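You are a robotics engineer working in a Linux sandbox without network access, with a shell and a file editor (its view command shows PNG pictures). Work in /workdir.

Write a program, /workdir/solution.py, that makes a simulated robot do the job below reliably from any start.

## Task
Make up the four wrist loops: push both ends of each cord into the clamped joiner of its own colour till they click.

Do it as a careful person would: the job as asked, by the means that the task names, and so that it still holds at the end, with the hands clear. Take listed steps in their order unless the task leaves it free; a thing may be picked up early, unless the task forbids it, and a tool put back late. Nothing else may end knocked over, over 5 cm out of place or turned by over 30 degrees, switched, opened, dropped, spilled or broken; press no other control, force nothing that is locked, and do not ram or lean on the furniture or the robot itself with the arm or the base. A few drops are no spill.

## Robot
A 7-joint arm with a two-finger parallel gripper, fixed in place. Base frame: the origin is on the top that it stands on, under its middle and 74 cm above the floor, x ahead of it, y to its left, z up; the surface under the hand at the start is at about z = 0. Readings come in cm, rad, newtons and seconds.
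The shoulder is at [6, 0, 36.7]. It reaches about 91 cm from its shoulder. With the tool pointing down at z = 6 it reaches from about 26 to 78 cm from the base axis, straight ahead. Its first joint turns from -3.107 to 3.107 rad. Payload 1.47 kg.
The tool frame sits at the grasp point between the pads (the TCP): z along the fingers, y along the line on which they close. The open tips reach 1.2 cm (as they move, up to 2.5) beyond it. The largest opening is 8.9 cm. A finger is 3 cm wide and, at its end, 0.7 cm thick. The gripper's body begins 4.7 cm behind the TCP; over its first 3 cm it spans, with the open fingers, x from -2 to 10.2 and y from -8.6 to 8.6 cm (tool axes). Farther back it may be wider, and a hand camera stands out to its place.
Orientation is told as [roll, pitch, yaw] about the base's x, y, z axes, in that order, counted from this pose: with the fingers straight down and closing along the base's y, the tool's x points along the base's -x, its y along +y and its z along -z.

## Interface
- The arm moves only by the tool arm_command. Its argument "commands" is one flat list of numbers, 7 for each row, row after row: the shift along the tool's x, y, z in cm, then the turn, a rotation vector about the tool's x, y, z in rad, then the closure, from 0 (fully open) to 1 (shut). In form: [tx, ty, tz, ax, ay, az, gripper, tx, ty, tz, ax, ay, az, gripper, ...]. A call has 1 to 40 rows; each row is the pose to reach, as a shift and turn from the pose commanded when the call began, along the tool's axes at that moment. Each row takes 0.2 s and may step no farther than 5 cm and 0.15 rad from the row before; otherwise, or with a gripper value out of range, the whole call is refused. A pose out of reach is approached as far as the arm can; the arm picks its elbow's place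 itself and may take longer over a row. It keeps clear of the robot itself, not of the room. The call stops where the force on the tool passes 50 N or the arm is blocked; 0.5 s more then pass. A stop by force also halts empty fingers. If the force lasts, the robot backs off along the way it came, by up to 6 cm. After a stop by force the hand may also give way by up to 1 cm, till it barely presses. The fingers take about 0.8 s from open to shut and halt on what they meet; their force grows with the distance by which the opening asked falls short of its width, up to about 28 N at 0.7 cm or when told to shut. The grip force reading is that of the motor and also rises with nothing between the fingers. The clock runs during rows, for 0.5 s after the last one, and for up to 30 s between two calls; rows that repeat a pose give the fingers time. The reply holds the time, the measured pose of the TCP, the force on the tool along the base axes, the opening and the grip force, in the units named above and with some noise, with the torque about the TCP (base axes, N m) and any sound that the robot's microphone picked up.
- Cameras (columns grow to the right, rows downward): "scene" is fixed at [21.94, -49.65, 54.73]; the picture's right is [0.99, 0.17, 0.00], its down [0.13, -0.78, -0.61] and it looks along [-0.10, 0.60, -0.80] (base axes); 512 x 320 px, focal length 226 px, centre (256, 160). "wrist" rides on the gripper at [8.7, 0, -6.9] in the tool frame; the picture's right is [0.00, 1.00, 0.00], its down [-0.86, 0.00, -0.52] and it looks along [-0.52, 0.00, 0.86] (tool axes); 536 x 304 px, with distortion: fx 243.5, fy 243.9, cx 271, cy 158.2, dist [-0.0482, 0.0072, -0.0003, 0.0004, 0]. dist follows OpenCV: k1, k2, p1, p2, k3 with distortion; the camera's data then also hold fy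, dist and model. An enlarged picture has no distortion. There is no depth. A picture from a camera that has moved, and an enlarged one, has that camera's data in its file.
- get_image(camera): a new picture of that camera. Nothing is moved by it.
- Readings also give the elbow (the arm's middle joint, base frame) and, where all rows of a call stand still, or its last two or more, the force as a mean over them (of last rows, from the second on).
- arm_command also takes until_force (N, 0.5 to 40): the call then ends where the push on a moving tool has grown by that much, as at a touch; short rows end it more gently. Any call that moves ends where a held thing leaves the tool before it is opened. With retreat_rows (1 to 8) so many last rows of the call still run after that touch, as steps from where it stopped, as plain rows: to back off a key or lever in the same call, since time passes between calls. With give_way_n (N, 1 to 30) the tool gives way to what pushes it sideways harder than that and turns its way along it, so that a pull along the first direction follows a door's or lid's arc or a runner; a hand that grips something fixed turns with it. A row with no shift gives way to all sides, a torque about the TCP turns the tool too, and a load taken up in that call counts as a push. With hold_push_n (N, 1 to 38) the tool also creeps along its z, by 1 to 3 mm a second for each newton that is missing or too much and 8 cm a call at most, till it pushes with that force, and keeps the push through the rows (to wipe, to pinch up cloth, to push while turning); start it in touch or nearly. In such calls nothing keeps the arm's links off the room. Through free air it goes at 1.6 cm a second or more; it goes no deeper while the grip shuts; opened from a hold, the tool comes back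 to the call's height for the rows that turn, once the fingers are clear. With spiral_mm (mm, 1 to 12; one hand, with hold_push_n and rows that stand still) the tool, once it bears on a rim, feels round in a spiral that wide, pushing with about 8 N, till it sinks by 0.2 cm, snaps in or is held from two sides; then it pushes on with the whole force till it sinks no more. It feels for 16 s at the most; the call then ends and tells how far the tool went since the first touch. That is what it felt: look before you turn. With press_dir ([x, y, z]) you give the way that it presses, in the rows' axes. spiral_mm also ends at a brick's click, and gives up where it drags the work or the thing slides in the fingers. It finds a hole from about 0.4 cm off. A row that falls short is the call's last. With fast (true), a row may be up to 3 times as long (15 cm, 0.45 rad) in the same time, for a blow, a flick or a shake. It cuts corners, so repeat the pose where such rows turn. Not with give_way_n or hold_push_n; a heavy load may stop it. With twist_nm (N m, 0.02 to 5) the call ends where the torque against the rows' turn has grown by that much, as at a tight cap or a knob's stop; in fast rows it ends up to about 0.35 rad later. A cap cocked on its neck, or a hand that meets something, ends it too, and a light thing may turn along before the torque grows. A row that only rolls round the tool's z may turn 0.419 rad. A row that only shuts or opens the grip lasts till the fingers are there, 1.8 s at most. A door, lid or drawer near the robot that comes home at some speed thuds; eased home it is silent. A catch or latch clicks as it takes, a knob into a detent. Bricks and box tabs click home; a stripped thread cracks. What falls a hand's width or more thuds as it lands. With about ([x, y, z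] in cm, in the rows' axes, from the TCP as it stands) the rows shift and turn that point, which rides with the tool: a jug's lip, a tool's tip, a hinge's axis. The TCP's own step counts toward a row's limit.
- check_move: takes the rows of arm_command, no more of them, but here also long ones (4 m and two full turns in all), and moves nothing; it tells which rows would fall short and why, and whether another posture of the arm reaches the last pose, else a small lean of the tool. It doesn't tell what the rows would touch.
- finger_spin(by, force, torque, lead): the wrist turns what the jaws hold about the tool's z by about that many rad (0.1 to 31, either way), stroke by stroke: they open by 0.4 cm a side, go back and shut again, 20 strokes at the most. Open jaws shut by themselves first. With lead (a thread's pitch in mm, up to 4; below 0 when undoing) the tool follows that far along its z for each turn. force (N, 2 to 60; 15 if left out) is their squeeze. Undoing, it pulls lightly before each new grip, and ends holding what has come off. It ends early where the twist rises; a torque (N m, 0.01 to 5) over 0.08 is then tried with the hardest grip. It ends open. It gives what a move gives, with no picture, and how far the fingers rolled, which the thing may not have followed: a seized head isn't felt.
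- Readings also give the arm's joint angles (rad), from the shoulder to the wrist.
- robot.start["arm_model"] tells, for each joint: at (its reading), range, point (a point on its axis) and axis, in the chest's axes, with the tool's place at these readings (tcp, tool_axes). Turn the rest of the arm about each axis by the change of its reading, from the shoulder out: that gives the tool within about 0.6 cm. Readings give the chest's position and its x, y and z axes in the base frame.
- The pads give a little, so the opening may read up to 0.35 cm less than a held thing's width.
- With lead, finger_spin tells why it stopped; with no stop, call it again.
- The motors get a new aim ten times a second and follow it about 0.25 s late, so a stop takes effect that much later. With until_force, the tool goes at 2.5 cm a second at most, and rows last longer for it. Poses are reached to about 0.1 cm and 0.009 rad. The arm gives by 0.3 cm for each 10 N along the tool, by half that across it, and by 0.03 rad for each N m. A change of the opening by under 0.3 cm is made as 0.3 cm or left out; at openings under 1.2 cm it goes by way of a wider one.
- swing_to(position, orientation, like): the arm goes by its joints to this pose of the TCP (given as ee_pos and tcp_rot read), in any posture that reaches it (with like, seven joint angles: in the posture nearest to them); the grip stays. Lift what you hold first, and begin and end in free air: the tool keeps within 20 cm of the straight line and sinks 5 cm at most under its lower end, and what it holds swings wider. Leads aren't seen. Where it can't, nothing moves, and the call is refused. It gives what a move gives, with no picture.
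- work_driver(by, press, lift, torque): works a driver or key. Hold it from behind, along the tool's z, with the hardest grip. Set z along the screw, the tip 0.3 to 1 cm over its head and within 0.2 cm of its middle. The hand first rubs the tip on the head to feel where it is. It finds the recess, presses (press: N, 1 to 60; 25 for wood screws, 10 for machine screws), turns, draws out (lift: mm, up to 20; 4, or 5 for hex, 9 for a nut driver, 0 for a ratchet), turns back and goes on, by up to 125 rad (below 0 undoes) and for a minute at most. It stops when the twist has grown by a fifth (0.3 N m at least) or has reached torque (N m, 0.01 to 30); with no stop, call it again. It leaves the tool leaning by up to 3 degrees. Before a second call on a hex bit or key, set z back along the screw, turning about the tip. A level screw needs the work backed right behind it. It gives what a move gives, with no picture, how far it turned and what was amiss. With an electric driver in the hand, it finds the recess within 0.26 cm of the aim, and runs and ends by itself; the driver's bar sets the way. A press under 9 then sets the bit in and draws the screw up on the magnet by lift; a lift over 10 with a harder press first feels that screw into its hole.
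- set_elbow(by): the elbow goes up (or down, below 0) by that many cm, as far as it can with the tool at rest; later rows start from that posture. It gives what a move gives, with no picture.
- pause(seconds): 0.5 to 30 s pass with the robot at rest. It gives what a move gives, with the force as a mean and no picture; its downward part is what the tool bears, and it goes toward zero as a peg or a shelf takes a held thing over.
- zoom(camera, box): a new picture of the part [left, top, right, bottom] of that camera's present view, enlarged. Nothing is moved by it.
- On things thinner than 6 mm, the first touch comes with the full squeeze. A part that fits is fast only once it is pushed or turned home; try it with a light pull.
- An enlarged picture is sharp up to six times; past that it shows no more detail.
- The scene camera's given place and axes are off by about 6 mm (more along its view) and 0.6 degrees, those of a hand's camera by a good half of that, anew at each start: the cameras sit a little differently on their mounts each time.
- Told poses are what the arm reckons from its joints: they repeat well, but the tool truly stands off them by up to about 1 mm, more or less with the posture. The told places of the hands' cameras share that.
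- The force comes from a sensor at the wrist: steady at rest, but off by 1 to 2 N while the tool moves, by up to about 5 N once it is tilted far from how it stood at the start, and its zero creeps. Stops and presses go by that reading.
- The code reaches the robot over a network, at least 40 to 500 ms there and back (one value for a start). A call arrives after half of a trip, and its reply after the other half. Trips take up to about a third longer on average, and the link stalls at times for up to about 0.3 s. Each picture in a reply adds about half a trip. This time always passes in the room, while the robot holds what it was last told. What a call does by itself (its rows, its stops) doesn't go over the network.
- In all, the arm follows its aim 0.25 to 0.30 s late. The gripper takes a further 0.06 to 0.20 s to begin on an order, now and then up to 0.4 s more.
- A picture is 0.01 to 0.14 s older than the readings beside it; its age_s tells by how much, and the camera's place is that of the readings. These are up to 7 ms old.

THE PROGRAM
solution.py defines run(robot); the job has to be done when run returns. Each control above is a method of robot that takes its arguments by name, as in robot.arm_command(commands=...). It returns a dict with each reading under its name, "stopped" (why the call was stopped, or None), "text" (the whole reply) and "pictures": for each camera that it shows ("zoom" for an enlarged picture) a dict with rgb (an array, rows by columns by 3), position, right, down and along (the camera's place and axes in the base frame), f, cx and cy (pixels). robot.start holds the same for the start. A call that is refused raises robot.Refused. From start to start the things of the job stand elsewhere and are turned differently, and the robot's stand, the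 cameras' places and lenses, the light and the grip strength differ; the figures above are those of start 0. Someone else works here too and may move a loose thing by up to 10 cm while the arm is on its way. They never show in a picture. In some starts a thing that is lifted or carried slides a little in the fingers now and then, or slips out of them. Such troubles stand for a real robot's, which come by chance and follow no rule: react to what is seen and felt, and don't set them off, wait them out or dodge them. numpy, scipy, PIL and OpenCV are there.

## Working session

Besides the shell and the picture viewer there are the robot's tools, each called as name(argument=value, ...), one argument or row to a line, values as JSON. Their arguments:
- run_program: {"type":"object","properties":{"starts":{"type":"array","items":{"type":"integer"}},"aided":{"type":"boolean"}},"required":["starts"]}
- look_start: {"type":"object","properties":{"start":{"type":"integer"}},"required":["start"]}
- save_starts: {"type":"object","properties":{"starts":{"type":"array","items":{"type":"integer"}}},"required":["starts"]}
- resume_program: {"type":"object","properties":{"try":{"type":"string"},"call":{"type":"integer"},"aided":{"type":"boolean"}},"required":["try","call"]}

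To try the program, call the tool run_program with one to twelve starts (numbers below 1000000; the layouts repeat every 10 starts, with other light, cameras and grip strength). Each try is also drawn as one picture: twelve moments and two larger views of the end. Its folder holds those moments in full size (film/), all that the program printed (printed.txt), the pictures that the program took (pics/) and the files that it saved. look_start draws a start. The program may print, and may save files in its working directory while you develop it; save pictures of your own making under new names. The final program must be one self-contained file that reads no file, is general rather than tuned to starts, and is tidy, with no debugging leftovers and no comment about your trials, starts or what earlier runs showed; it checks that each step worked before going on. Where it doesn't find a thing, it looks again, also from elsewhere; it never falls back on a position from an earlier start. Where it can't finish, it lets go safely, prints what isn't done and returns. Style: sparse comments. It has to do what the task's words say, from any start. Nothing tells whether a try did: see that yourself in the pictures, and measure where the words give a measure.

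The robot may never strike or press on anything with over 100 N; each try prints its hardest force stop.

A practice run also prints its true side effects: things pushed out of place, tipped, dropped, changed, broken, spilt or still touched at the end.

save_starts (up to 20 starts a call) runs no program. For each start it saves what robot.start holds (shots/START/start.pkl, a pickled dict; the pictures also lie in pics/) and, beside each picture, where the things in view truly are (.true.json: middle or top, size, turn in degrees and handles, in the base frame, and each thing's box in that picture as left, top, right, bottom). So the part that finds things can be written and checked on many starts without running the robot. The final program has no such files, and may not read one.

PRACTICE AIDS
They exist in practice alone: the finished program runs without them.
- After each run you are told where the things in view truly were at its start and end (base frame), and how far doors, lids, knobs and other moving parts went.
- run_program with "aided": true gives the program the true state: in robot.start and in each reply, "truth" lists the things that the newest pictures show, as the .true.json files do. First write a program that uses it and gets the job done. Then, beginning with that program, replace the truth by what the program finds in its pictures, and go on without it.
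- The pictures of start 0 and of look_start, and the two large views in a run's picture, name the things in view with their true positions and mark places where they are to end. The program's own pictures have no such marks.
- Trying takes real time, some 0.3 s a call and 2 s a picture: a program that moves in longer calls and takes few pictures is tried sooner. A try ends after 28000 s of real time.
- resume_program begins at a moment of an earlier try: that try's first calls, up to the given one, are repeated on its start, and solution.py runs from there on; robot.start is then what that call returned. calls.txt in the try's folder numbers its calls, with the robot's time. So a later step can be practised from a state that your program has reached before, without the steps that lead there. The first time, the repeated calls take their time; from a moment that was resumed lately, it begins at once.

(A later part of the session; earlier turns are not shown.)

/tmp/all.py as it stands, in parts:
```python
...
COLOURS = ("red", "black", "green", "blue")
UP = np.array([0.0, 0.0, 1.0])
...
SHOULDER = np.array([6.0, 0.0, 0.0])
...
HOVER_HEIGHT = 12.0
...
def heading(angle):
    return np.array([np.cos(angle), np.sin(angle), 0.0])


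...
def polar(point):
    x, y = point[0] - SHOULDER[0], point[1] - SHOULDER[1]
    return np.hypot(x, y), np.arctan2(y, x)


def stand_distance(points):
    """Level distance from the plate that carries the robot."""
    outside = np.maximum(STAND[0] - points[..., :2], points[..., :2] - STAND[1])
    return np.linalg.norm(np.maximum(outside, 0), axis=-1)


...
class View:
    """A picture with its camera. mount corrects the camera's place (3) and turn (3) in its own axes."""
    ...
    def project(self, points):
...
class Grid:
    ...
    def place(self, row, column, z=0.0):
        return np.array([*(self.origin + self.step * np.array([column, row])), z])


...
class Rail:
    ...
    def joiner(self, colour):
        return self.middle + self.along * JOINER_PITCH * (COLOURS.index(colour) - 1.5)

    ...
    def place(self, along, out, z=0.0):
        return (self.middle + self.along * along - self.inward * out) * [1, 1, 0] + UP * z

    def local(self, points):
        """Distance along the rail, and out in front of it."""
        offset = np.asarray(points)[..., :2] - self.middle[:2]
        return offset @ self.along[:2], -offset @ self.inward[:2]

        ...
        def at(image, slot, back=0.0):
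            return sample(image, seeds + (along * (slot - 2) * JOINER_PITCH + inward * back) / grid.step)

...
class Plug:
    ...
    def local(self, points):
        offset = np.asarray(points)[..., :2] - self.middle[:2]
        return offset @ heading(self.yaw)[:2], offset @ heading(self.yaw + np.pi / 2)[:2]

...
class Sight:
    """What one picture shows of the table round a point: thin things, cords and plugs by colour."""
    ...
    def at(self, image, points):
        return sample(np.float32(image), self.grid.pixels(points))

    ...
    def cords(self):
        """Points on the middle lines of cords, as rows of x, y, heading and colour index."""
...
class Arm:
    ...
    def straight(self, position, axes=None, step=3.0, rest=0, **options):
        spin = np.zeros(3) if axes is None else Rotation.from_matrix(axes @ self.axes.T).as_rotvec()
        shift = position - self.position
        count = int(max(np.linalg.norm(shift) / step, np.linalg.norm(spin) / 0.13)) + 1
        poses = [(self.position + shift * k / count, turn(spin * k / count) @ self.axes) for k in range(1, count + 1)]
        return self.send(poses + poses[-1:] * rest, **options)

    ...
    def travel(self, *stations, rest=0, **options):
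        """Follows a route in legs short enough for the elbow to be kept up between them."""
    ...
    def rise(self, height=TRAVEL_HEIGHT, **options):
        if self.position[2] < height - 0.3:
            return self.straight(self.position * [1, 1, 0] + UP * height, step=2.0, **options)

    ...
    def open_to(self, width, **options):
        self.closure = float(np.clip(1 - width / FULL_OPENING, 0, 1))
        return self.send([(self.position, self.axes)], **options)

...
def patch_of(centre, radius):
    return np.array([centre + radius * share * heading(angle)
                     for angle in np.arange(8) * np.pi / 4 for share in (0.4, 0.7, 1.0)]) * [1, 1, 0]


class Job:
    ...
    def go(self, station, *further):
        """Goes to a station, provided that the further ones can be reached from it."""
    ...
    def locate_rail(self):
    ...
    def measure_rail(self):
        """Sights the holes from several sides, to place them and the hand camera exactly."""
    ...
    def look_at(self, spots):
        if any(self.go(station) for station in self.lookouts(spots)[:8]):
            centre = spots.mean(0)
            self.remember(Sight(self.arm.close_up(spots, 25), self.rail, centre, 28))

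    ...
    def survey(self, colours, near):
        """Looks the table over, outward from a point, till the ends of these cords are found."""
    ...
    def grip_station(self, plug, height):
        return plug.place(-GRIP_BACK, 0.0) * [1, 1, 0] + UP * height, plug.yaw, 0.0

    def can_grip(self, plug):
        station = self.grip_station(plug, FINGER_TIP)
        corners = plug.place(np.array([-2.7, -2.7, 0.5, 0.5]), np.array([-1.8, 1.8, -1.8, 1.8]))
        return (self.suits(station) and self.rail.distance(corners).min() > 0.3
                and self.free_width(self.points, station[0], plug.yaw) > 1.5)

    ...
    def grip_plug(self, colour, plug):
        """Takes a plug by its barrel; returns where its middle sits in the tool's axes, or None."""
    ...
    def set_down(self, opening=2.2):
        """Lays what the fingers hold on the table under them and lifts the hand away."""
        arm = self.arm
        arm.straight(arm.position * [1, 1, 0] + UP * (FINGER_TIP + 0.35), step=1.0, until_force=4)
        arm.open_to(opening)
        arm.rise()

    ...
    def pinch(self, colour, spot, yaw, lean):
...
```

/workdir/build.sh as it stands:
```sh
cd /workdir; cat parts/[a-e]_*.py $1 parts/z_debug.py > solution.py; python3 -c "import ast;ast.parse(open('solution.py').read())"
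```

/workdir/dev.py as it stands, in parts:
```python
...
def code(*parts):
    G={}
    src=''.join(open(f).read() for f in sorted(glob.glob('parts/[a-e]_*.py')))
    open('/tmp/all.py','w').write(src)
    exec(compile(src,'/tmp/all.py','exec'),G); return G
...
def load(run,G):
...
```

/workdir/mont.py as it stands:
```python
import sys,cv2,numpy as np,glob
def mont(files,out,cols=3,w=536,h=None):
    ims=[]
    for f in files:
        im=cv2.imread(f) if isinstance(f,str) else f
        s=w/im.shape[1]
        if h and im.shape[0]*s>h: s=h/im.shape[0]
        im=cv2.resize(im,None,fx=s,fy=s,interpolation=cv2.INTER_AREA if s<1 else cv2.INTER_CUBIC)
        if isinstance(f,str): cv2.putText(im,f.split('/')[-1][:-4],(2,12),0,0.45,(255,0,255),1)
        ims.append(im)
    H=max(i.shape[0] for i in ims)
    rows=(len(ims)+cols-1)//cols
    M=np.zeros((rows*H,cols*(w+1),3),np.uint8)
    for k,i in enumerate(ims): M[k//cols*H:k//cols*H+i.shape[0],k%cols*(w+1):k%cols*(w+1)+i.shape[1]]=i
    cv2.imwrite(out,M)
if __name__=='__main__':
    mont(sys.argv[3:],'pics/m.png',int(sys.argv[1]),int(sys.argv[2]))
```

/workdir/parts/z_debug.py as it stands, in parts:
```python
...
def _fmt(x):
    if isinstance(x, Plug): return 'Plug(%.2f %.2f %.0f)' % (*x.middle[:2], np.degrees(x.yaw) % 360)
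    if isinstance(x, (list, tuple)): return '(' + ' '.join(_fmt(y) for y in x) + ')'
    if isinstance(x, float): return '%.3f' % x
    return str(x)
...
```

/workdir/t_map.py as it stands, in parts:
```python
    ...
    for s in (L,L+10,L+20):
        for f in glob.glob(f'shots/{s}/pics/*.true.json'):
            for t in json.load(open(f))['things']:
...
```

View /workdir/pics/m.png

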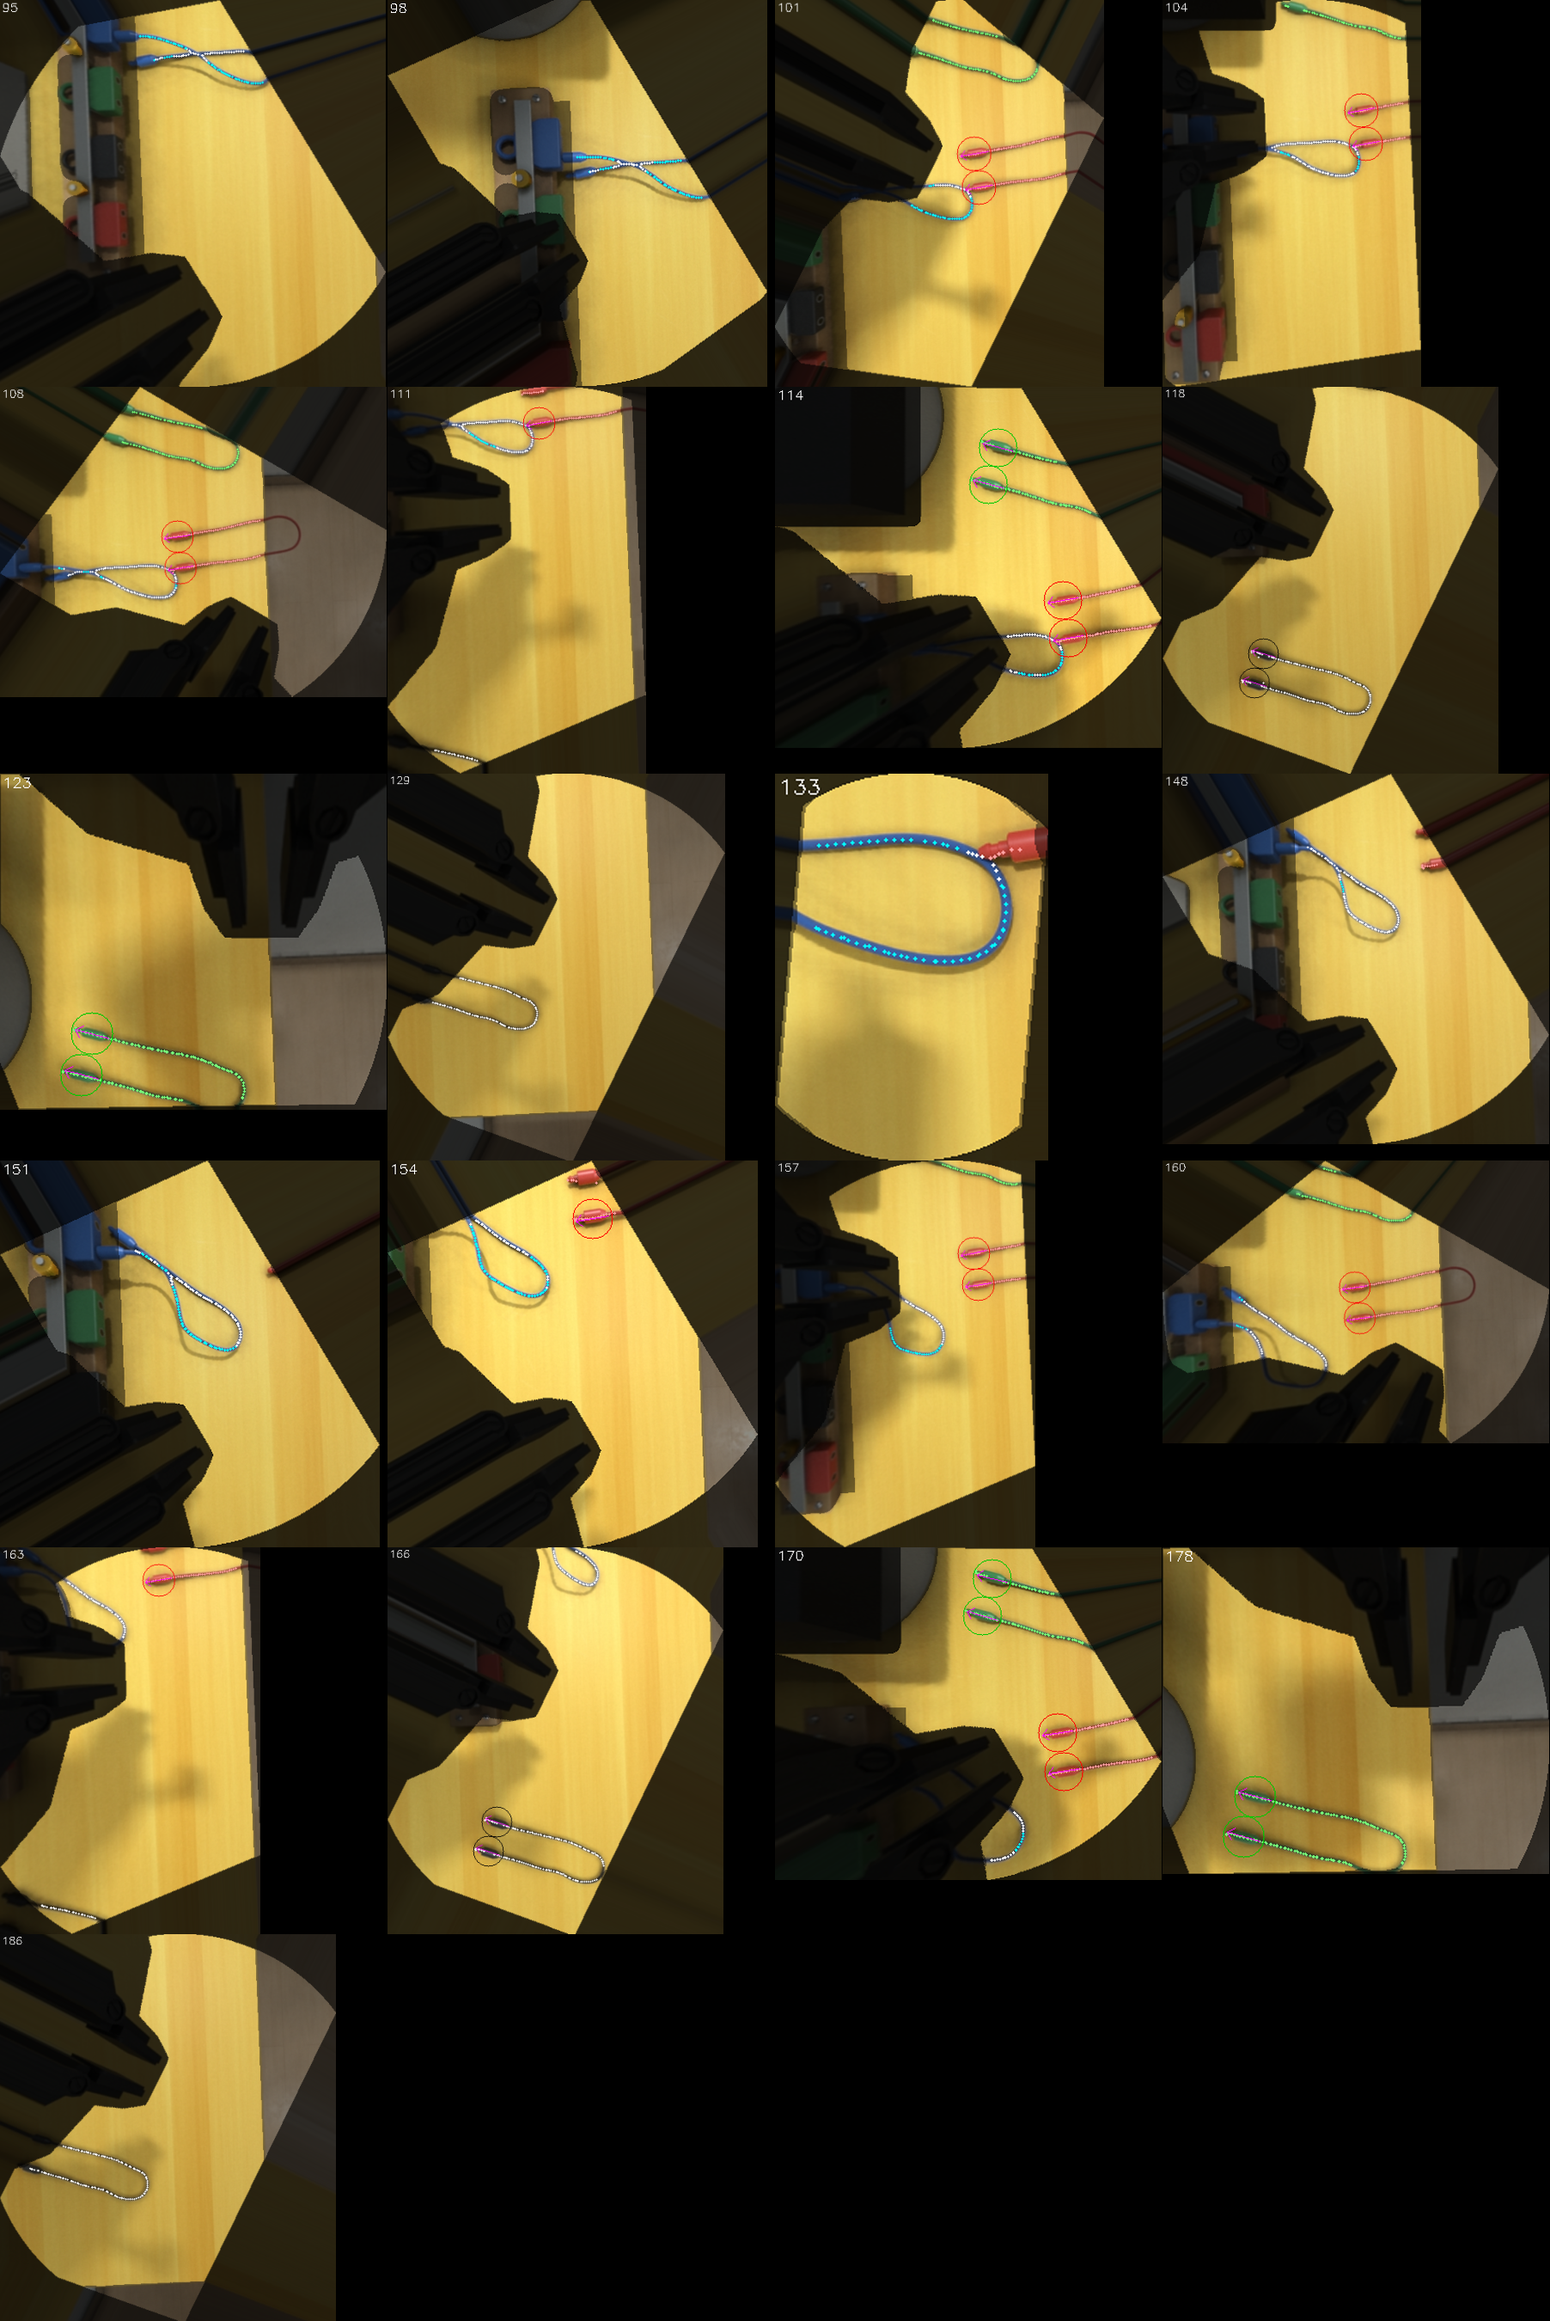

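```bash
cd /workdir && cat > /tmp/x1.py <<'EOF'

def run(robot):
    job = Job(robot); arm = job.arm
    job.locate_rail(); job.measure_rail(); rail = job.rail
    arm.open_to(1.6); job.survey(COLOURS, rail.place(-40, 10))
    def show(t, colour):
        o = robot.get_image(camera='scene')
        v = View(o['pictures']['scene']); c = v.project(arm.position * [1, 1, 0.5])
        c = np.clip(c, [128, 80], [384, 240])
        o = robot.zoom(camera='scene', box=[c[0]-128, c[1]-80, c[0]+128, c[1]+80])
        print(t, 'tcp', arm.position, 'yaw %.2f' % arm.yaw, [np.array(x.get('middle')) for x in o.get('truth', []) if colour in x['name'] and 'end' in x['name']])
    for colour in ('blue', 'green'):
        plugs = [p for p in job.plugs[colour] if job.can_grip(p)]
        print(colour, _fmt(job.plugs[colour]))
        if plugs:
            plug = plugs[0]
            job.go(job.grip_station(plug, HOVER_HEIGHT))
            if job.grip_plug(colour, plug) is None: continue
            slot = rail.local(rail.joiner(colour))[0]
            arm.rise(); show('9', colour)
            r, b = polar(arm.position); here = SHOULDER + heading(b) * np.clip(r, 42, 55)
            for z in (20, 30, 38):
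                arm.travel((here + UP * z, None, 0.0), rest=5); show(str(z), colour)
            arm.travel((rail.place(slot - 10, 17, 38), rail.yaw, 0.0), rest=1); show('over', colour)
            arm.straight(arm.position, rest=10); show('rest', colour)
            arm.travel((rail.place(slot - 10, 17, 30), rail.yaw, 0.0), rest=1); show('touch', colour)
            arm.travel((rail.place(slot, 15, 19), rail.yaw, 0.0), rest=1); show('half', colour)
            arm.travel((rail.place(slot, 4.5, 5.2), rail.yaw, 0.0), rest=1); show('down', colour)
            arm.travel((rail.place(slot, 7, 5.2), rail.yaw, 0.0), rest=1); job.set_down()
            job.look_at(patch_of(rail.place(slot - 4, 14), 13))
        elif job.plugs[colour]:
            plug = max(job.plugs[colour], key=lambda p: stand_distance(p.middle))
            for d in np.arange(4, 14, 0.5):
                spot = plug.place(-d, 0.0) * [1, 1, 0]
                if polar(spot)[0] > 21 and stand_distance(spot) > 6.5: break
            print('d', d, job.go((spot + UP * 12, plug.yaw, 0.0)))
            if not job.pinch(colour, spot, plug.yaw, 0.0): continue
            for z in (7, 12, 17):
                arm.travel((spot + heading(polar(spot)[1]) * z / 3 + UP * z, plug.yaw, 0.0), rest=3); show('p%d' % z, colour)
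            goal = rail.place(-3, 18); yaw = rail.yaw - 0.5
            arm.travel((goal + heading(yaw) * d * 0.4 + UP * 15, yaw, 0.0), rest=3); show('over', colour)
            arm.travel((goal + UP * 4, yaw, 0.0), rest=3); show('down', colour)
            job.set_down(1.6); job.look_at(patch_of(goal, 13))
EOF
sh build.sh /tmp/x1.py; python3 - <<'EOF'
import json
print(json.load(open('/workdir/shots/0/pics/000_scene.true.json')) if __import__('os').path.exists('/workdir/shots/0/pics/000_scene.true.json') else __import__('glob').glob('/workdir/shots/0/*/*'))
EOF
```

```text
{'time_s': 0.0, 'things': [{'name': 'red loop cord', 'centre': [54.7, -23.6, 0.3], 'corners': [[50.2, -16.6, 0.5], [55.0, -30.1, 0.2], [58.2, -28.9, 0.2], [54.4, -15.3, 0.5]], 'top_z': 0.5, 'box': [380, 201, 425, 262]}, {'name': 'red cord end', 'centre': [49.7, -15.0, 0.5], 'size': [1.0, 1.0, 3.5], 'yaw': 17.0, 'tilt': 90, 'foot_top_z': [0.0, 1.0], 'box': [375, 193, 382, 204]}, {'name': 'red cord end', 'centre': [54.0, -13.7, 0.5], 'size': [1.0, 1.0, 3.5], 'yaw': 17.0, 'tilt': 90, 'foot_top_z': [0.0, 1.0], 'box': [389, 190, 397, 202]}, {'name': 'black loop cord', 'centre': [9.7, -29.6, 0.2], 'corners': [[6.8, -35.7, 0.2], [9.7, -36.4, 0.2], [13.4, -22.1, 0.5], [9.1, -21.3, 0.5]], 'top_z': 0.5, 'box': [202, 196, 242, 254]}, {'name': 'black cord end', 'centre': [9.4, -19.7, 0.5], 'size': [1.0, 1.0, 3.5], 'yaw': -11.0, 'tilt': 90, 'foot_top_z': [0.0, 1.0], 'box': [226, 185, 233, 196]}, {'name': 'black cord end', 'centre': [13.7, -20.5, 0.5], 'size': [1.0, 1.0, 3.5], 'yaw': -11.0, 'tilt': 90, 'foot_top_z': [0.0, 1.0], 'box': [241, 190, 247, 201]}, {'name': 'green loop cord', 'centre': [78.5, -14.5, 0.3], 'corners': [[76.9, -21.1, 0.2], [79.9, -21.2, 0.2], [80.6, -6.5, 0.5], [76.2, -6.5, 0.5]], 'top_z': 0.5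, 'box': [470, 185, 512, 241]}, {'name': 'green cord end', 'centre': [76.2, -4.9, 0.5], 'size': [1.0, 1.0, 3.5], 'yaw': 1.0, 'tilt': 90, 'foot_top_z': [0.0, 1.0], 'box': [465, 175, 473, 186]}, {'name': 'green cord end', 'centre': [80.6, -4.8, 0.5], 'size': [1.0, 1.0, 3.5], 'yaw': 1.0, 'tilt': 90, 'foot_top_z': [0.0, 1.0], 'box': [482, 177, 490, 188]}, {'name': 'blue loop cord', 'centre': [19.1, -14.6, 0.3], 'corners': [[17.9, -21.2, 0.2], [20.8, -21.1, 0.2], [21.3, -6.6, 0.5], [16.9, -6.6, 0.5]], 'top_z': 0.5, 'box': [256, 158, 278, 204]}]}
```

```bash
cd /workdir && sed -i "s/x.get('middle')/x.get('centre')/" /tmp/x1.py && sh build.sh /tmp/x1.py
```

```text
(no output)
```

run_program(
  starts=[30,34,37,39],
  aided=true,
)

```text
start 30: the program ran to its end; ended at 132 s after 126 calls; force stops 0; side effects: none; picture: runs/019_start30/film.png
truly, at the start (base frame, cm): red loop cord middle [54.7, -23.6, 0.3]; red cord end middle [49.7, -15.0, 0.5], turned 17.0 degrees; red cord end middle [54.0, -13.7, 0.5], turned 17.0 degrees; black loop cord middle [9.7, -29.6, 0.2]; black cord end middle [9.4, -19.7, 0.5], turned -11.0 degrees; black cord end middle [13.7, -20.5, 0.5], turned -11.0 degrees; green loop cord middle [78.5, -14.5, 0.3]; green cord end middle [76.2, -4.9, 0.5], turned 1.0 degrees; green cord end middle [80.6, -4.8, 0.5], turned 1.0 degrees; blue loop cord middle [19.1, -14.6, 0.3]; wrist loop card middle [34.2, 16.2, 9.0], turned 3.0 degrees
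truly, at the end (base frame, cm): red loop cord middle [54.7, -23.6, 0.3]; red cord end middle [49.7, -15.0, 0.5], turned 17.0 degrees; red cord end middle [54.0, -13.7, 0.5], turned 17.0 degrees; black loop cord middle [9.7, -29.6, 0.2]; black cord end middle [9.4, -19.7, 0.5], turned -11.0 degrees; black cord end middle [13.7, -20.5, 0.5], turned -11.0 degrees; green loop cord middle [47.8, -17.4, 0.3]; green cord end middle [46.4, -8.0, 0.5], turned -3.0 degrees; green cord end middle [47.5, -7.7, 0.5], turned 11.0 degrees; blue loop cord middle [38.3, -20.1, 0.4]; blue cord end middle [32.0, -12.0, 0.6], turned -143.0 degrees; blue cord end middle [43.6, -11.5, 0.5], turned 152.0 degrees; wrist loop card middle [34.2, 16.2, 9.0], turned 3.0 degrees
[32-49] survey ((red black green blue) [  3.02 -14.23   0.  ]) -> None 
blue (Plug(21.21 -4.92 89) Plug(16.82 -4.96 89))
d 10.0 True
[52-59] pinch (blue [ 21.07 -14.92   0.  ] 1.557 0.000) -> True 
p7 tcp [ 22.73 -16.55   7.01] yaw 1.56 [array([17.1, -6.3,  0.5]), array([22.2, -7.2,  1.8])]
p12 tcp [ 23.93 -17.74  12.01] yaw 1.56 [array([18.6, -8.9,  0.6]), array([24.1, -8.5,  6.6])]
p17 tcp [ 25.09 -18.9   16.81] yaw 1.56 [array([ 22.5, -12.4,   1. ]), array([25. , -9.7, 11.3])]
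over tcp [ 42.12 -17.01  14.99] yaw 1.11 [array([ 30.7, -12.1,   0.8]), array([46.1, -8.7,  9.5])]
down tcp [ 40.34 -20.62   3.99] yaw 1.11 [array([ 31.6, -10.9,   0.6]), array([ 44.6, -11.8,   0.6])]
green (Plug(76.07 -4.90 92) Plug(80.47 -4.90 92))
[84-91] grip_plug (green Plug(76.07 -4.90 92)) -> [-1.13 -0.    2.2 ] 
9 tcp [76.08 -6.    9.5 ] yaw -4.71 [array([76.1, -4.8,  7.4]), array([80.9, -4.6,  0.5])]
20 tcp [60.78 -4.68 19.98] yaw -4.71 [array([60.8, -3.5, 17.8]), array([70.4, -8.6,  0.9])]
30 tcp [60.78 -4.68 29.99] yaw -4.71 [array([60.8, -3.5, 27.8]), array([67. , -9.9,  1.6])]
38 tcp [60.8  -4.68 37.98] yaw -4.71 [array([60.8, -3.5, 35.8]), array([ 64.1, -11.6,   7.6])]
over tcp [ 37.09 -19.7   38.  ] yaw -4.67 [array([ 37.1, -18.5,  35.8]), array([ 37.4, -27.5,   6.9])]
rest tcp [ 37.09 -19.68  37.99] yaw -4.67 [array([ 37.1, -18.5,  35.8]), array([ 40.8, -26.2,   7.5])]
touch tcp [ 37.09 -19.72  29.99] yaw -4.67 [array([ 37.1, -18.5,  27.8]), array([ 41.3, -26.4,   1.6])]
half tcp [ 47.   -17.31  19.  ] yaw -4.67 [array([ 46.9, -16.2,  16.9]), array([ 45.8, -20.8,   1.1])]
down tcp [46.51 -6.81  5.2 ] yaw -4.67 [array([46.5, -5.7,  3.1]), array([47.4, -6.9,  0.5])]
END t 131.7 calls 126 pics 44 real 220 failures {'red': 0, 'black': 0, 'green': 0, 'blue': 0}

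start 34: the program ran to its end; ended at 148 s after 133 calls; force stops 0; side effects: none; picture: runs/019_start34/film.png
truly, at the start (base frame, cm): red loop cord middle [35.1, -21.7, 0.2]; red cord end middle [25.9, -25.6, 0.5], turned 100.0 degrees; red cord end middle [25.2, -21.3, 0.5], turned 100.0 degrees; black loop cord middle [15.3, -73.3, 0.3]; black cord end middle [5.4, -72.4, 0.5], turned 72.0 degrees; black cord end middle [6.8, -68.2, 0.5], turned 72.0 degrees; green loop cord middle [26.4, -8.3, 0.3]; green cord end middle [16.5, -8.0, 0.5], turned 75.0 degrees; green cord end middle [17.6, -3.7, 0.5], turned 75.0 degrees; blue loop cord middle [17.2, -52.6, 0.3]; blue cord end middle [10.6, -60.0, 0.5], turned 125.0 degrees; blue cord end middle [8.0, -56.5, 0.5], turned 125.0 degrees; wrist loop card middle [-11.7, -43.5, 9.0], turned 92.0 degrees
truly, at the end (base frame, cm): red loop cord middle [35.0, -21.8, 0.2]; red cord end middle [25.9, -25.8, 0.5], turned 100.0 degrees; red cord end middle [25.2, -21.4, 0.5], turned 100.0 degrees; black loop cord middle [15.3, -73.3, 0.3]; black cord end middle [5.4, -72.4, 0.5], turned 72.0 degrees; green loop cord middle [29.3, -35.9, 0.4]; green cord end middle [27.6, -24.6, 1.3], turned -155.0 degrees; green cord end middle [17.8, -34.6, 0.6], turned -112.0 degrees; blue loop cord middle [22.1, -21.4, 0.4]; blue cord end middle [12.3, -22.6, 0.5], turned 110.0 degrees; wrist loop card middle [-11.7, -43.5, 9.0], turned 92.0 degrees
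[29-53] survey ((red black green blue) [ 19.48 -75.45   0.  ]) -> None 
blue (Plug(10.36 -59.97 216) Plug(8.09 -56.16 216))
[58-65] grip_plug (blue Plug(10.36 -59.97 216)) -> [-1.13  0.    2.19] 
9 tcp [ 11.33 -59.35   9.5 ] yaw -2.53 [array([ 10.5, -60. ,   7.4]), array([  7.7, -56.3,   0.5])]
20 tcp [ 10.92 -54.79  19.98] yaw -2.53 [array([ 10.1, -55.4,  17.8]), array([  7.3, -54.8,   0.9])]
30 tcp [ 10.9  -54.77  29.99] yaw -2.53 [array([ 10.1, -55.4,  27.8]), array([ 15.9, -44.9,   1.6])]
38 tcp [ 10.92 -54.79  38.  ] yaw -2.53 [array([ 10.1, -55.4,  35.8]), array([ 14.6, -47.4,   8. ])]
over tcp [ 24.82 -33.79  37.98] yaw -3.10 [array([ 23.8, -33.9,  35.8]), array([ 30.5, -31.5,   7.4])]
rest tcp [ 24.8  -33.79  37.96] yaw -3.10 [array([ 23.8, -33.9,  35.8]), array([ 31.3, -30.2,   7.6])]
touch tcp [ 24.84 -33.81  29.98] yaw -3.10 [array([ 23.9, -33.9,  27.8]), array([ 31.7, -29.6,   1.7])]
half tcp [ 22.43 -23.9   19.  ] yaw -3.10 [array([ 21.4, -24.1,  16.9]), array([ 28. , -25.8,   1.2])]
down tcp [ 11.95 -24.31   5.2 ] yaw -3.10 [array([ 11. , -24.5,   3. ]), array([ 11.1, -23.6,   0.5])]
green (Plug(17.45 -3.82 165) Plug(16.31 -8.07 166))
d 9.0 True
[103-110] pinch (green [26.16 -6.12  0.  ] 2.883 0.000) -> True 
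p7 tcp [28.37 -6.8   7.01] yaw -3.40 [array([18.5, -8.6,  0.5]), array([19.9, -4.5,  2.9])]
p12 tcp [29.98 -7.29 12.  ] yaw -3.40 [array([21. , -8.5,  0.6]), array([21.5, -5.3,  7.9])]
p17 tcp [31.57 -7.77 16.6 ] yaw -3.40 [array([24.8, -8. ,  1. ]), array([23.1, -5.8, 12.5])]
over tcp [ 22.79 -36.55  15.  ] yaw -3.60 [array([ 27.9, -25. ,   1.1]), array([ 14.8, -33.1,  10.7])]
down tcp [ 26.1  -38.11   3.97] yaw -3.60 [array([ 27.6, -24.6,   1.3]), array([ 17.9, -34.6,   0.6])]
END t 147.9 calls 133 pics 46 real 233 failures {'red': 0, 'black': 0, 'green': 0, 'blue': 0}

start 37: the program ran to its end; ended at 144 s after 103 calls; force stops 0; side effects: none; picture: runs/019_start37/film.png
truly, at the start (base frame, cm): red loop cord middle [65.3, -29.3, 0.2]; red cord end middle [58.7, -21.9, 0.5], turned 28.0 degrees; red cord end middle [62.6, -19.8, 0.5], turned 28.0 degrees; black loop cord middle [17.9, -16.7, 0.3]; green loop cord middle [78.4, -12.3, 0.3]; green cord end middle [74.0, -3.4, 0.5], turned 14.0 degrees; green cord end middle [78.3, -2.4, 0.5], turned 14.0 degrees; blue loop cord middle [21.2, -8.6, 0.4]; wrist loop card middle [42.2, 16.2, 9.0], turned 1.0 degrees
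truly, at the end (base frame, cm): red loop cord middle [65.3, -29.3, 0.2]; red cord end middle [58.7, -21.9, 0.5], turned 28.0 degrees; red cord end middle [62.6, -19.8, 0.5], turned 28.0 degrees; black loop cord middle [17.9, -16.7, 0.3]; black cord end middle [14.3, -7.5, 0.5], turned 9.0 degrees; black cord end middle [18.6, -6.8, 0.5], turned 9.0 degrees; green loop cord middle [49.4, -17.0, 0.3]; green cord end middle [46.9, -7.7, 0.5], turned 1.0 degrees; green cord end middle [50.6, -6.9, 0.5], turned 4.0 degrees; blue loop cord middle [21.2, -8.6, 0.4]; blue cord end middle [15.6, -1.0, 0.5], turned 33.0 degrees; blue cord end middle [19.3, 1.4, 0.5], turned 33.0 degrees; wrist loop card middle [42.2, 16.2, 9.0], turned 1.0 degrees
[31-53] survey ((red black green blue) [  3.46 -14.42   0.  ]) -> None 
blue (Plug(19.25 1.21 123) Plug(15.58 -1.17 124))
d 11.5 True
[56-57] pinch (blue [25.53 -8.42  0.  ] 2.149 0.000) -> False 
green (Plug(73.94 -3.52 104) Plug(78.21 -2.49 104))
[60-67] grip_plug (green Plug(73.94 -3.52 104)) -> [-1.11  0.    2.2 ] 
9 tcp [74.22 -4.53  9.5 ] yaw -4.48 [array([74. , -3.4,  7.3]), array([78.5, -2. ,  0.5])]
20 tcp [60.86 -3.63 19.99] yaw -4.48 [array([60.5, -2.4, 17.8]), array([71.8, -4.4,  0.8])]
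30 tcp [60.86 -3.63 30.  ] yaw -4.48 [array([60.6, -2.4, 27.8]), array([68.4, -6.9,  1.6])]
38 tcp [60.88 -3.62 38.01] yaw -4.49 [array([60.6, -2.4, 35.8]), array([65.7, -9.4,  7.3])]
over tcp [ 37.58 -19.39  38.  ] yaw -4.66 [array([ 37.5, -18.2,  35.8]), array([ 41.3, -25.9,   7.2])]
rest tcp [ 37.58 -19.39  38.  ] yaw -4.66 [array([ 37.5, -18.2,  35.8]), array([ 41.4, -25.8,   7.2])]
touch tcp [ 37.62 -19.46  30.  ] yaw -4.65 [array([ 37.6, -18.3,  27.8]), array([ 41.9, -26. ,   1.6])]
half tcp [ 47.48 -16.9   19.02] yaw -4.65 [array([ 47.4, -15.7,  16.8]), array([ 47.1, -16.2,   0.8])]
down tcp [46.87 -6.43  5.21] yaw -4.65 [array([46.8, -5.3,  3. ]), array([50.7, -6.1,  0.5])]
END t 143.3 calls 103 pics 35 real 189 failures {'red': 0, 'black': 0, 'green': 0, 'blue': 0}

start 39: the program ran to its end; ended at 143 s after 98 calls; force stops 0; side effects: none; picture: runs/019_start39/film.png
truly, at the start (base frame, cm): red loop cord middle [61.1, -7.3, 0.3]; red cord end middle [53.5, -0.9, 0.5], turned 37.0 degrees; red cord end middle [57.0, 1.7, 0.5], turned 37.0 degrees; black loop cord middle [21.0, -21.8, 0.3]; black cord end middle [16.1, -13.2, 0.5], turned 17.0 degrees; black cord end middle [20.3, -11.9, 0.5], turned 17.0 degrees; green loop cord middle [78.8, -14.7, 0.2]; green cord end middle [74.9, -5.5, 0.5], turned 10.0 degrees; green cord end middle [79.2, -4.7, 0.5], turned 10.0 degrees; blue loop cord middle [35.0, -25.0, 0.2]; blue cord end middle [35.8, -15.1, 0.5], turned -18.0 degrees; blue cord end middle [40.0, -16.4, 0.5], turned -18.0 degrees
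truly, at the end (base frame, cm): red loop cord middle [61.1, -7.3, 0.3]; red cord end middle [53.5, -0.9, 0.5], turned 37.0 degrees; red cord end middle [57.1, 1.7, 0.5], turned 37.0 degrees; black loop cord middle [21.0, -21.8, 0.3]; black cord end middle [16.1, -13.2, 0.5], turned 17.0 degrees; black cord end middle [20.3, -11.9, 0.5], turned 17.0 degrees; green loop cord middle [78.8, -14.7, 0.2]; green cord end middle [74.9, -5.5, 0.5], turned 10.0 degrees; green cord end middle [79.2, -4.7, 0.5], turned 10.0 degrees; blue loop cord middle [58.4, -10.6, 0.4]; blue cord end middle [47.0, -16.7, 0.5], turned 106.0 degrees; blue cord end middle [55.1, 2.0, 0.5], turned 28.0 degrees
[28-51] survey ((red black green blue) [  6.73 -13.24   0.  ]) -> None 
blue (Plug(39.88 -16.58 73) Plug(35.61 -15.36 73))
[54-64] grip_plug (blue Plug(39.88 -16.58 73)) -> [-1.14 -0.    2.2 ] 
9 tcp [ 39.53 -17.44   9.5 ] yaw 1.26 [array([ 35.6, -14.3,   0.5]), array([ 40. , -16.4,   7.3])]
20 tcp [ 43.25 -19.37  20.  ] yaw 1.26 [array([ 36.1, -15.3,   0.8]), array([ 43.6, -18.3,  17.9])]
30 tcp [ 43.23 -19.36  29.98] yaw 1.26 [array([ 37.4, -26.6,   1.7]), array([ 43.6, -18.3,  27.8])]
38 tcp [ 43.24 -19.39  38.01] yaw 1.26 [array([ 37.7, -24.4,   8. ]), array([ 43.6, -18.3,  35.9])]
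over tcp [ 48.66 -10.8   38.  ] yaw -4.49 [array([ 47.6, -17.3,   7.5]), array([48.5, -9.7, 35.9])]
rest tcp [ 48.67 -10.8   38.01] yaw -4.49 [array([ 46.8, -17.9,   7.6]), array([48.5, -9.7, 35.9])]
touch tcp [ 48.65 -10.81  30.  ] yaw -4.49 [array([ 46.4, -18.4,   1.7]), array([48.5, -9.7, 27.9])]
half tcp [57.95 -6.64 18.97] yaw -4.49 [array([ 47.4, -18. ,   0.7]), array([57.8, -5.6, 16.8])]
down tcp [55.6   3.61  5.2 ] yaw -4.49 [array([ 47.1, -17. ,   0.5]), array([55.4,  4.8,  3.1])]
green ()
END t 141.7 calls 98 pics 34 real 195 failures {'red': 0, 'black': 0, 'green': 0, 'blue': 0}
```

```bash
cd /workdir && python3 - <<'EOF'
from dev import *
G=code(); globals().update(G)
ims=[]
for r in ('019_start30','019_start39','019_start34'):
    D=load(r,G)
    for n,v in D['views'].items():
        if n>54 and (v.who[0]=='show' and v.focal[0]>300 or v.who[1]=='look_at'):
            im=np.ascontiguousarray(np.uint8(v.rgb)[...,::-1]); cv2.putText(im,r[-2:]+':'+str(n),(2,14),0,.5,(0,0,255),1); ims.append(im)
print(len(ims)); mont(ims[:25],'pics/m.png',5,380,238)
EOF
```

```text
42
```

View /workdir/pics/m.png

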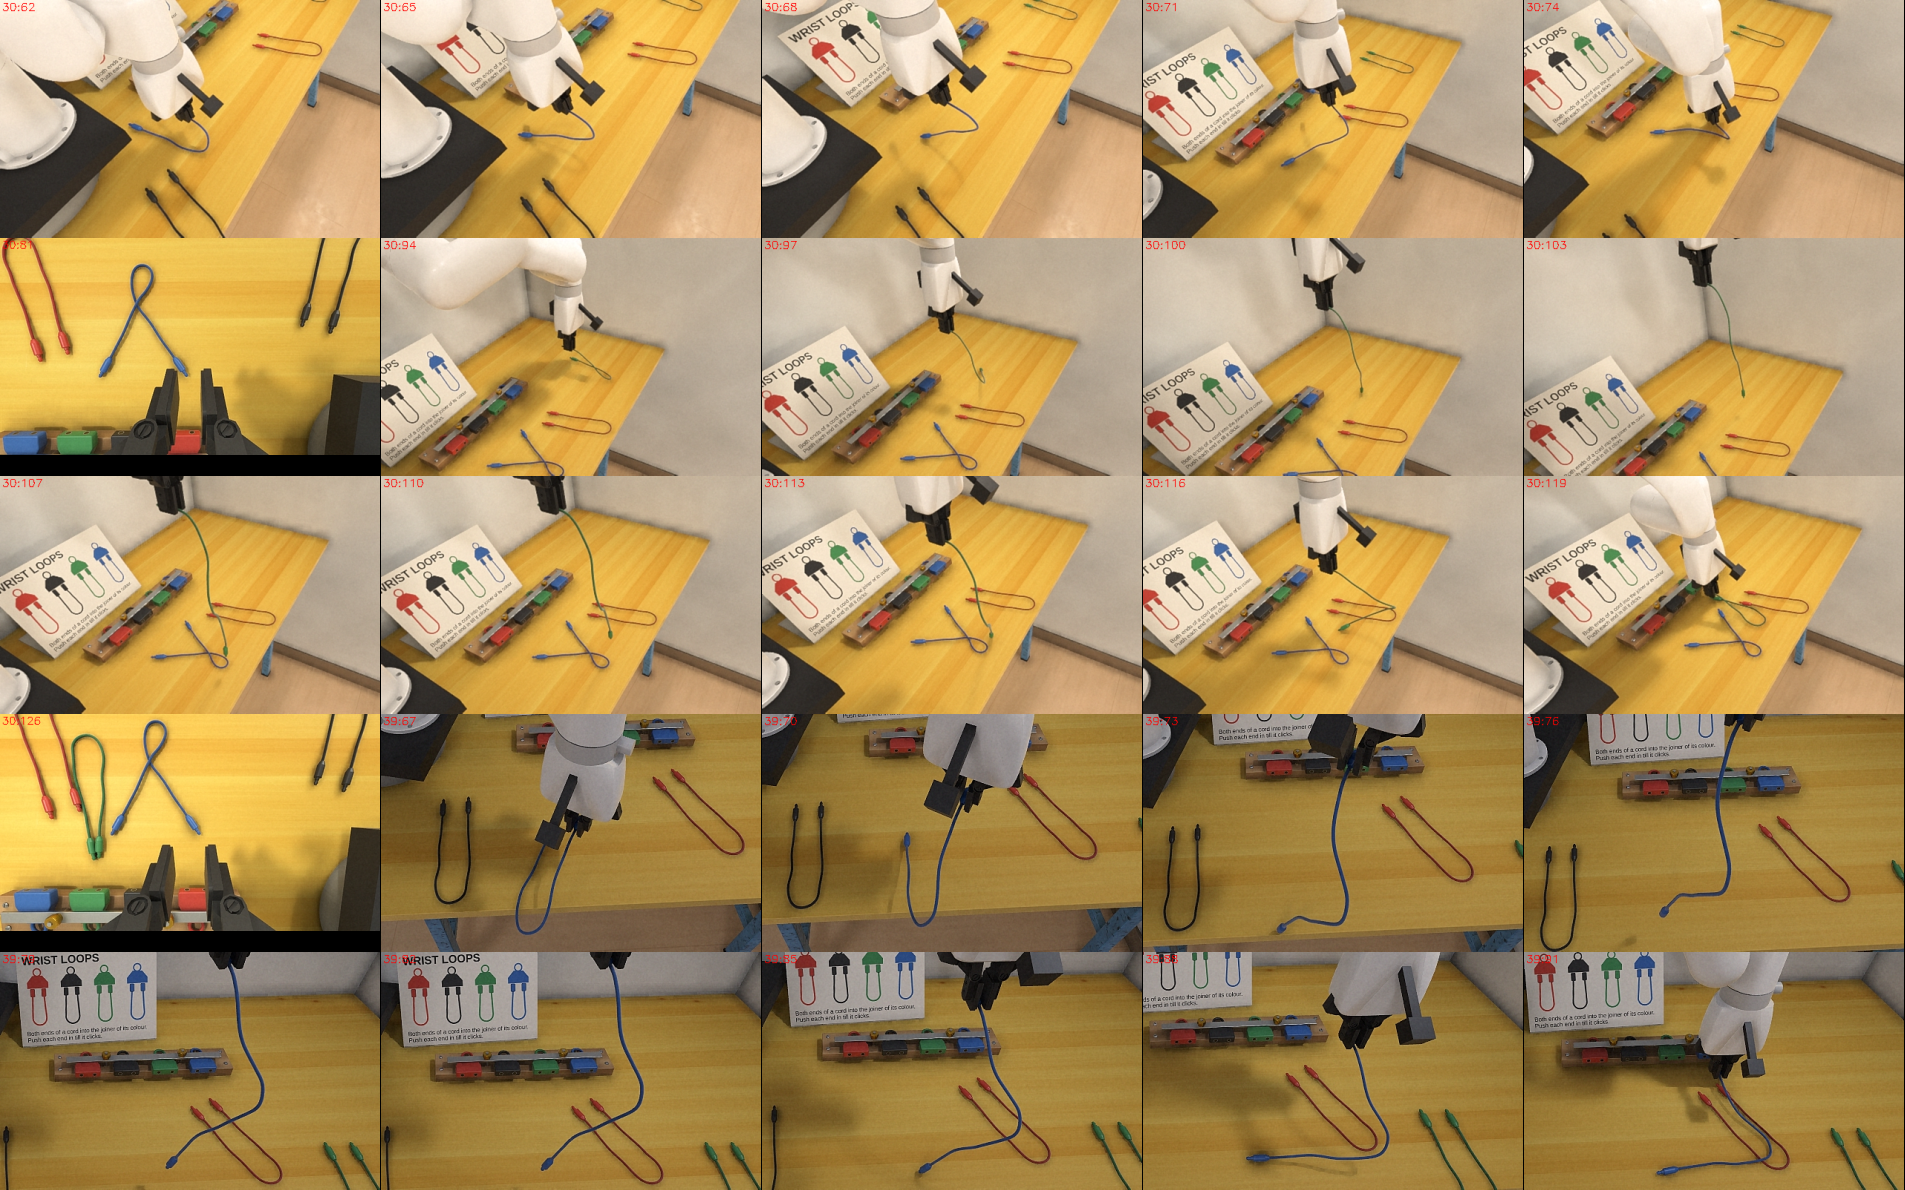

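```bash
cd /workdir && cat > lab.py <<'EOF'
# labelled ridge points from untouched cords
from dev import *
import json,re,os
G=code(); globals().update(G)
def layout(k):
    T={}
    for s in range(k,30,10):
        for f in glob.glob(f'shots/{s}/pics/*.true.json'):
            for t in json.load(open(f))['things']:
                if 'loop cord' in t['name']: T[t['name'].split()[0]]=np.array(t['corners'])[:,:2]
    return T
def seg(p,a,b):
    t=np.clip((p-a)@(b-a)/((b-a)@(b-a)),0,1); return np.linalg.norm(p-a-t[:,None]*(b-a),axis=1)
if __name__=='__main__':
    R=[]
    for run in sorted(glob.glob('runs/018*')+glob.glob('runs/016*')+glob.glob('runs/019*')):
        run=run[5:]; s=int(run.split('start')[1]); D=load(run,G); T=layout(s%10)
        first={}
        for l in open(f'runs/{run}/printed.txt'):
            m=re.match(r'\[(\d+)-\d+\] (grip_plug|pinch) \((\w+)',l)
            if m: first.setdefault(m[3],int(m[1]))
        for n,a,*_ in D['sights']:
            v=D['views'][n]
            if v.who[1]!='look_at' or n>max(first.values()): continue
            S=Sight(v,D['rail'],*a); C=S.cords()
            if not len(C): continue
            wood=(S.patch+4)/S.shade-4
            for c,K in T.items():
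                if n>first.get(c,1e9): continue
                d=np.min([seg(C[:,:2],K[i],K[i+1]) for i in range(3)],0)
                for p in C[d<0.7]:
                    nrm=heading(p[2]+np.pi/2)[:2]; P=p[:2]+np.arange(-.6,.61,.05)[:,None]*nrm
                    prof=np.stack([S.at(S.patch[...,k],P) for k in range(3)],-1); w=np.array([S.at(wood[...,k],p[None])[0] for k in range(3)])
                    R.append((s,n,COLOURS.index(c),int(p[3]),np.linalg.norm(np.append(p[:2],0)-v.position)/v.focal[0],prof,w))
        print(run,len(R),flush=True)
    pickle.dump(R,open('/tmp/lab.pkl','wb'))
EOF
timeout 570 python3 lab.py
```

```text
016_start10 595
016_start13 1635
018_start30 2347
018_start31 3938
018_start32 6106
018_start34 8642
018_start35 10614
018_start36 11272
018_start37 12760
018_start38 13319
018_start39 14794
019_start30 15397
019_start34 16126
019_start37 17038
019_start39 17638
```

```bash
cd /workdir && cat > lab2.py <<'EOF'
from dev import *
import matplotlib; matplotlib.use('Agg'); import matplotlib.pyplot as plt
R=pickle.load(open('/tmp/lab.pkl','rb'))
s=np.array([r[0] for r in R]); y=np.array([r[2] for r in R]); old=np.array([r[3] for r in R]); px=np.array([r[4] for r in R]); P=np.array([r[5] for r in R]); W=np.array([r[6] for r in R])
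for st in np.unique(s):
    m=s==st; print(st,np.median(W[m],0),[np.bincount(old[m&(y==k)],minlength=4).tolist() for k in range(4)])
sh=(P+4)/(W[:,None]+4)
k=np.argmin(np.minimum(sh[:,8:17,0],sh[:,8:17,1]),1)+8; cr=sh[np.arange(len(P)),k]
fig,ax=plt.subplots(2,3,figsize=(19,12)); col=np.array(['r','k','g','b'])
L=np.log(cr); o=np.random.permutation(len(P))[:7000]
ax[0,0].scatter((L[:,1]-L[:,0])[o],(L[:,2]-L[:,0])[o],c=col[y[o]],s=3); ax[0,0].set_title('log g/r vs log b/r (shade)')
D=P[np.arange(len(P)),k]-W
ax[0,1].scatter((D[:,1]/D[:,0])[o],(D[:,2]/-D[:,0])[o],c=col[y[o]],s=3); ax[0,1].set_xlim(0,2); ax[0,1].set_ylim(-1,1)
Lr=np.log(P[np.arange(len(P)),k]+4)
ax[0,2].scatter((Lr[:,1]-Lr[:,0])[o],(Lr[:,2]-Lr[:,0])[o],c=col[y[o]],s=3); ax[0,2].set_title('raw')
m=o[(y[o]==1)|(y[o]==3)]
ax[1,0].scatter(px[m],(Lr[:,2]-Lr[:,0])[m],c=col[y[m]],s=3)
for j,st in enumerate((34,32)):
    for c in (1,3):
        m=(s==st)&(y==c)
        for ch in range(3): ax[1,1+j].plot(P[m].mean(0)[:,ch],'rgb'[ch]+('-' if c==3 else '--'))
plt.tight_layout(); plt.savefig('pics/m.png',dpi=90)
EOF
python3 lab2.py
```

```text
Traceback (most recent call last):
  File "/workdir/lab2.py", line 2, in <module>
    import matplotlib; matplotlib.use('Agg'); import matplotlib.pyplot as plt
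    ^^^^^^^^^^^^^^^^^
ModuleNotFoundError: No module named 'matplotlib'
```

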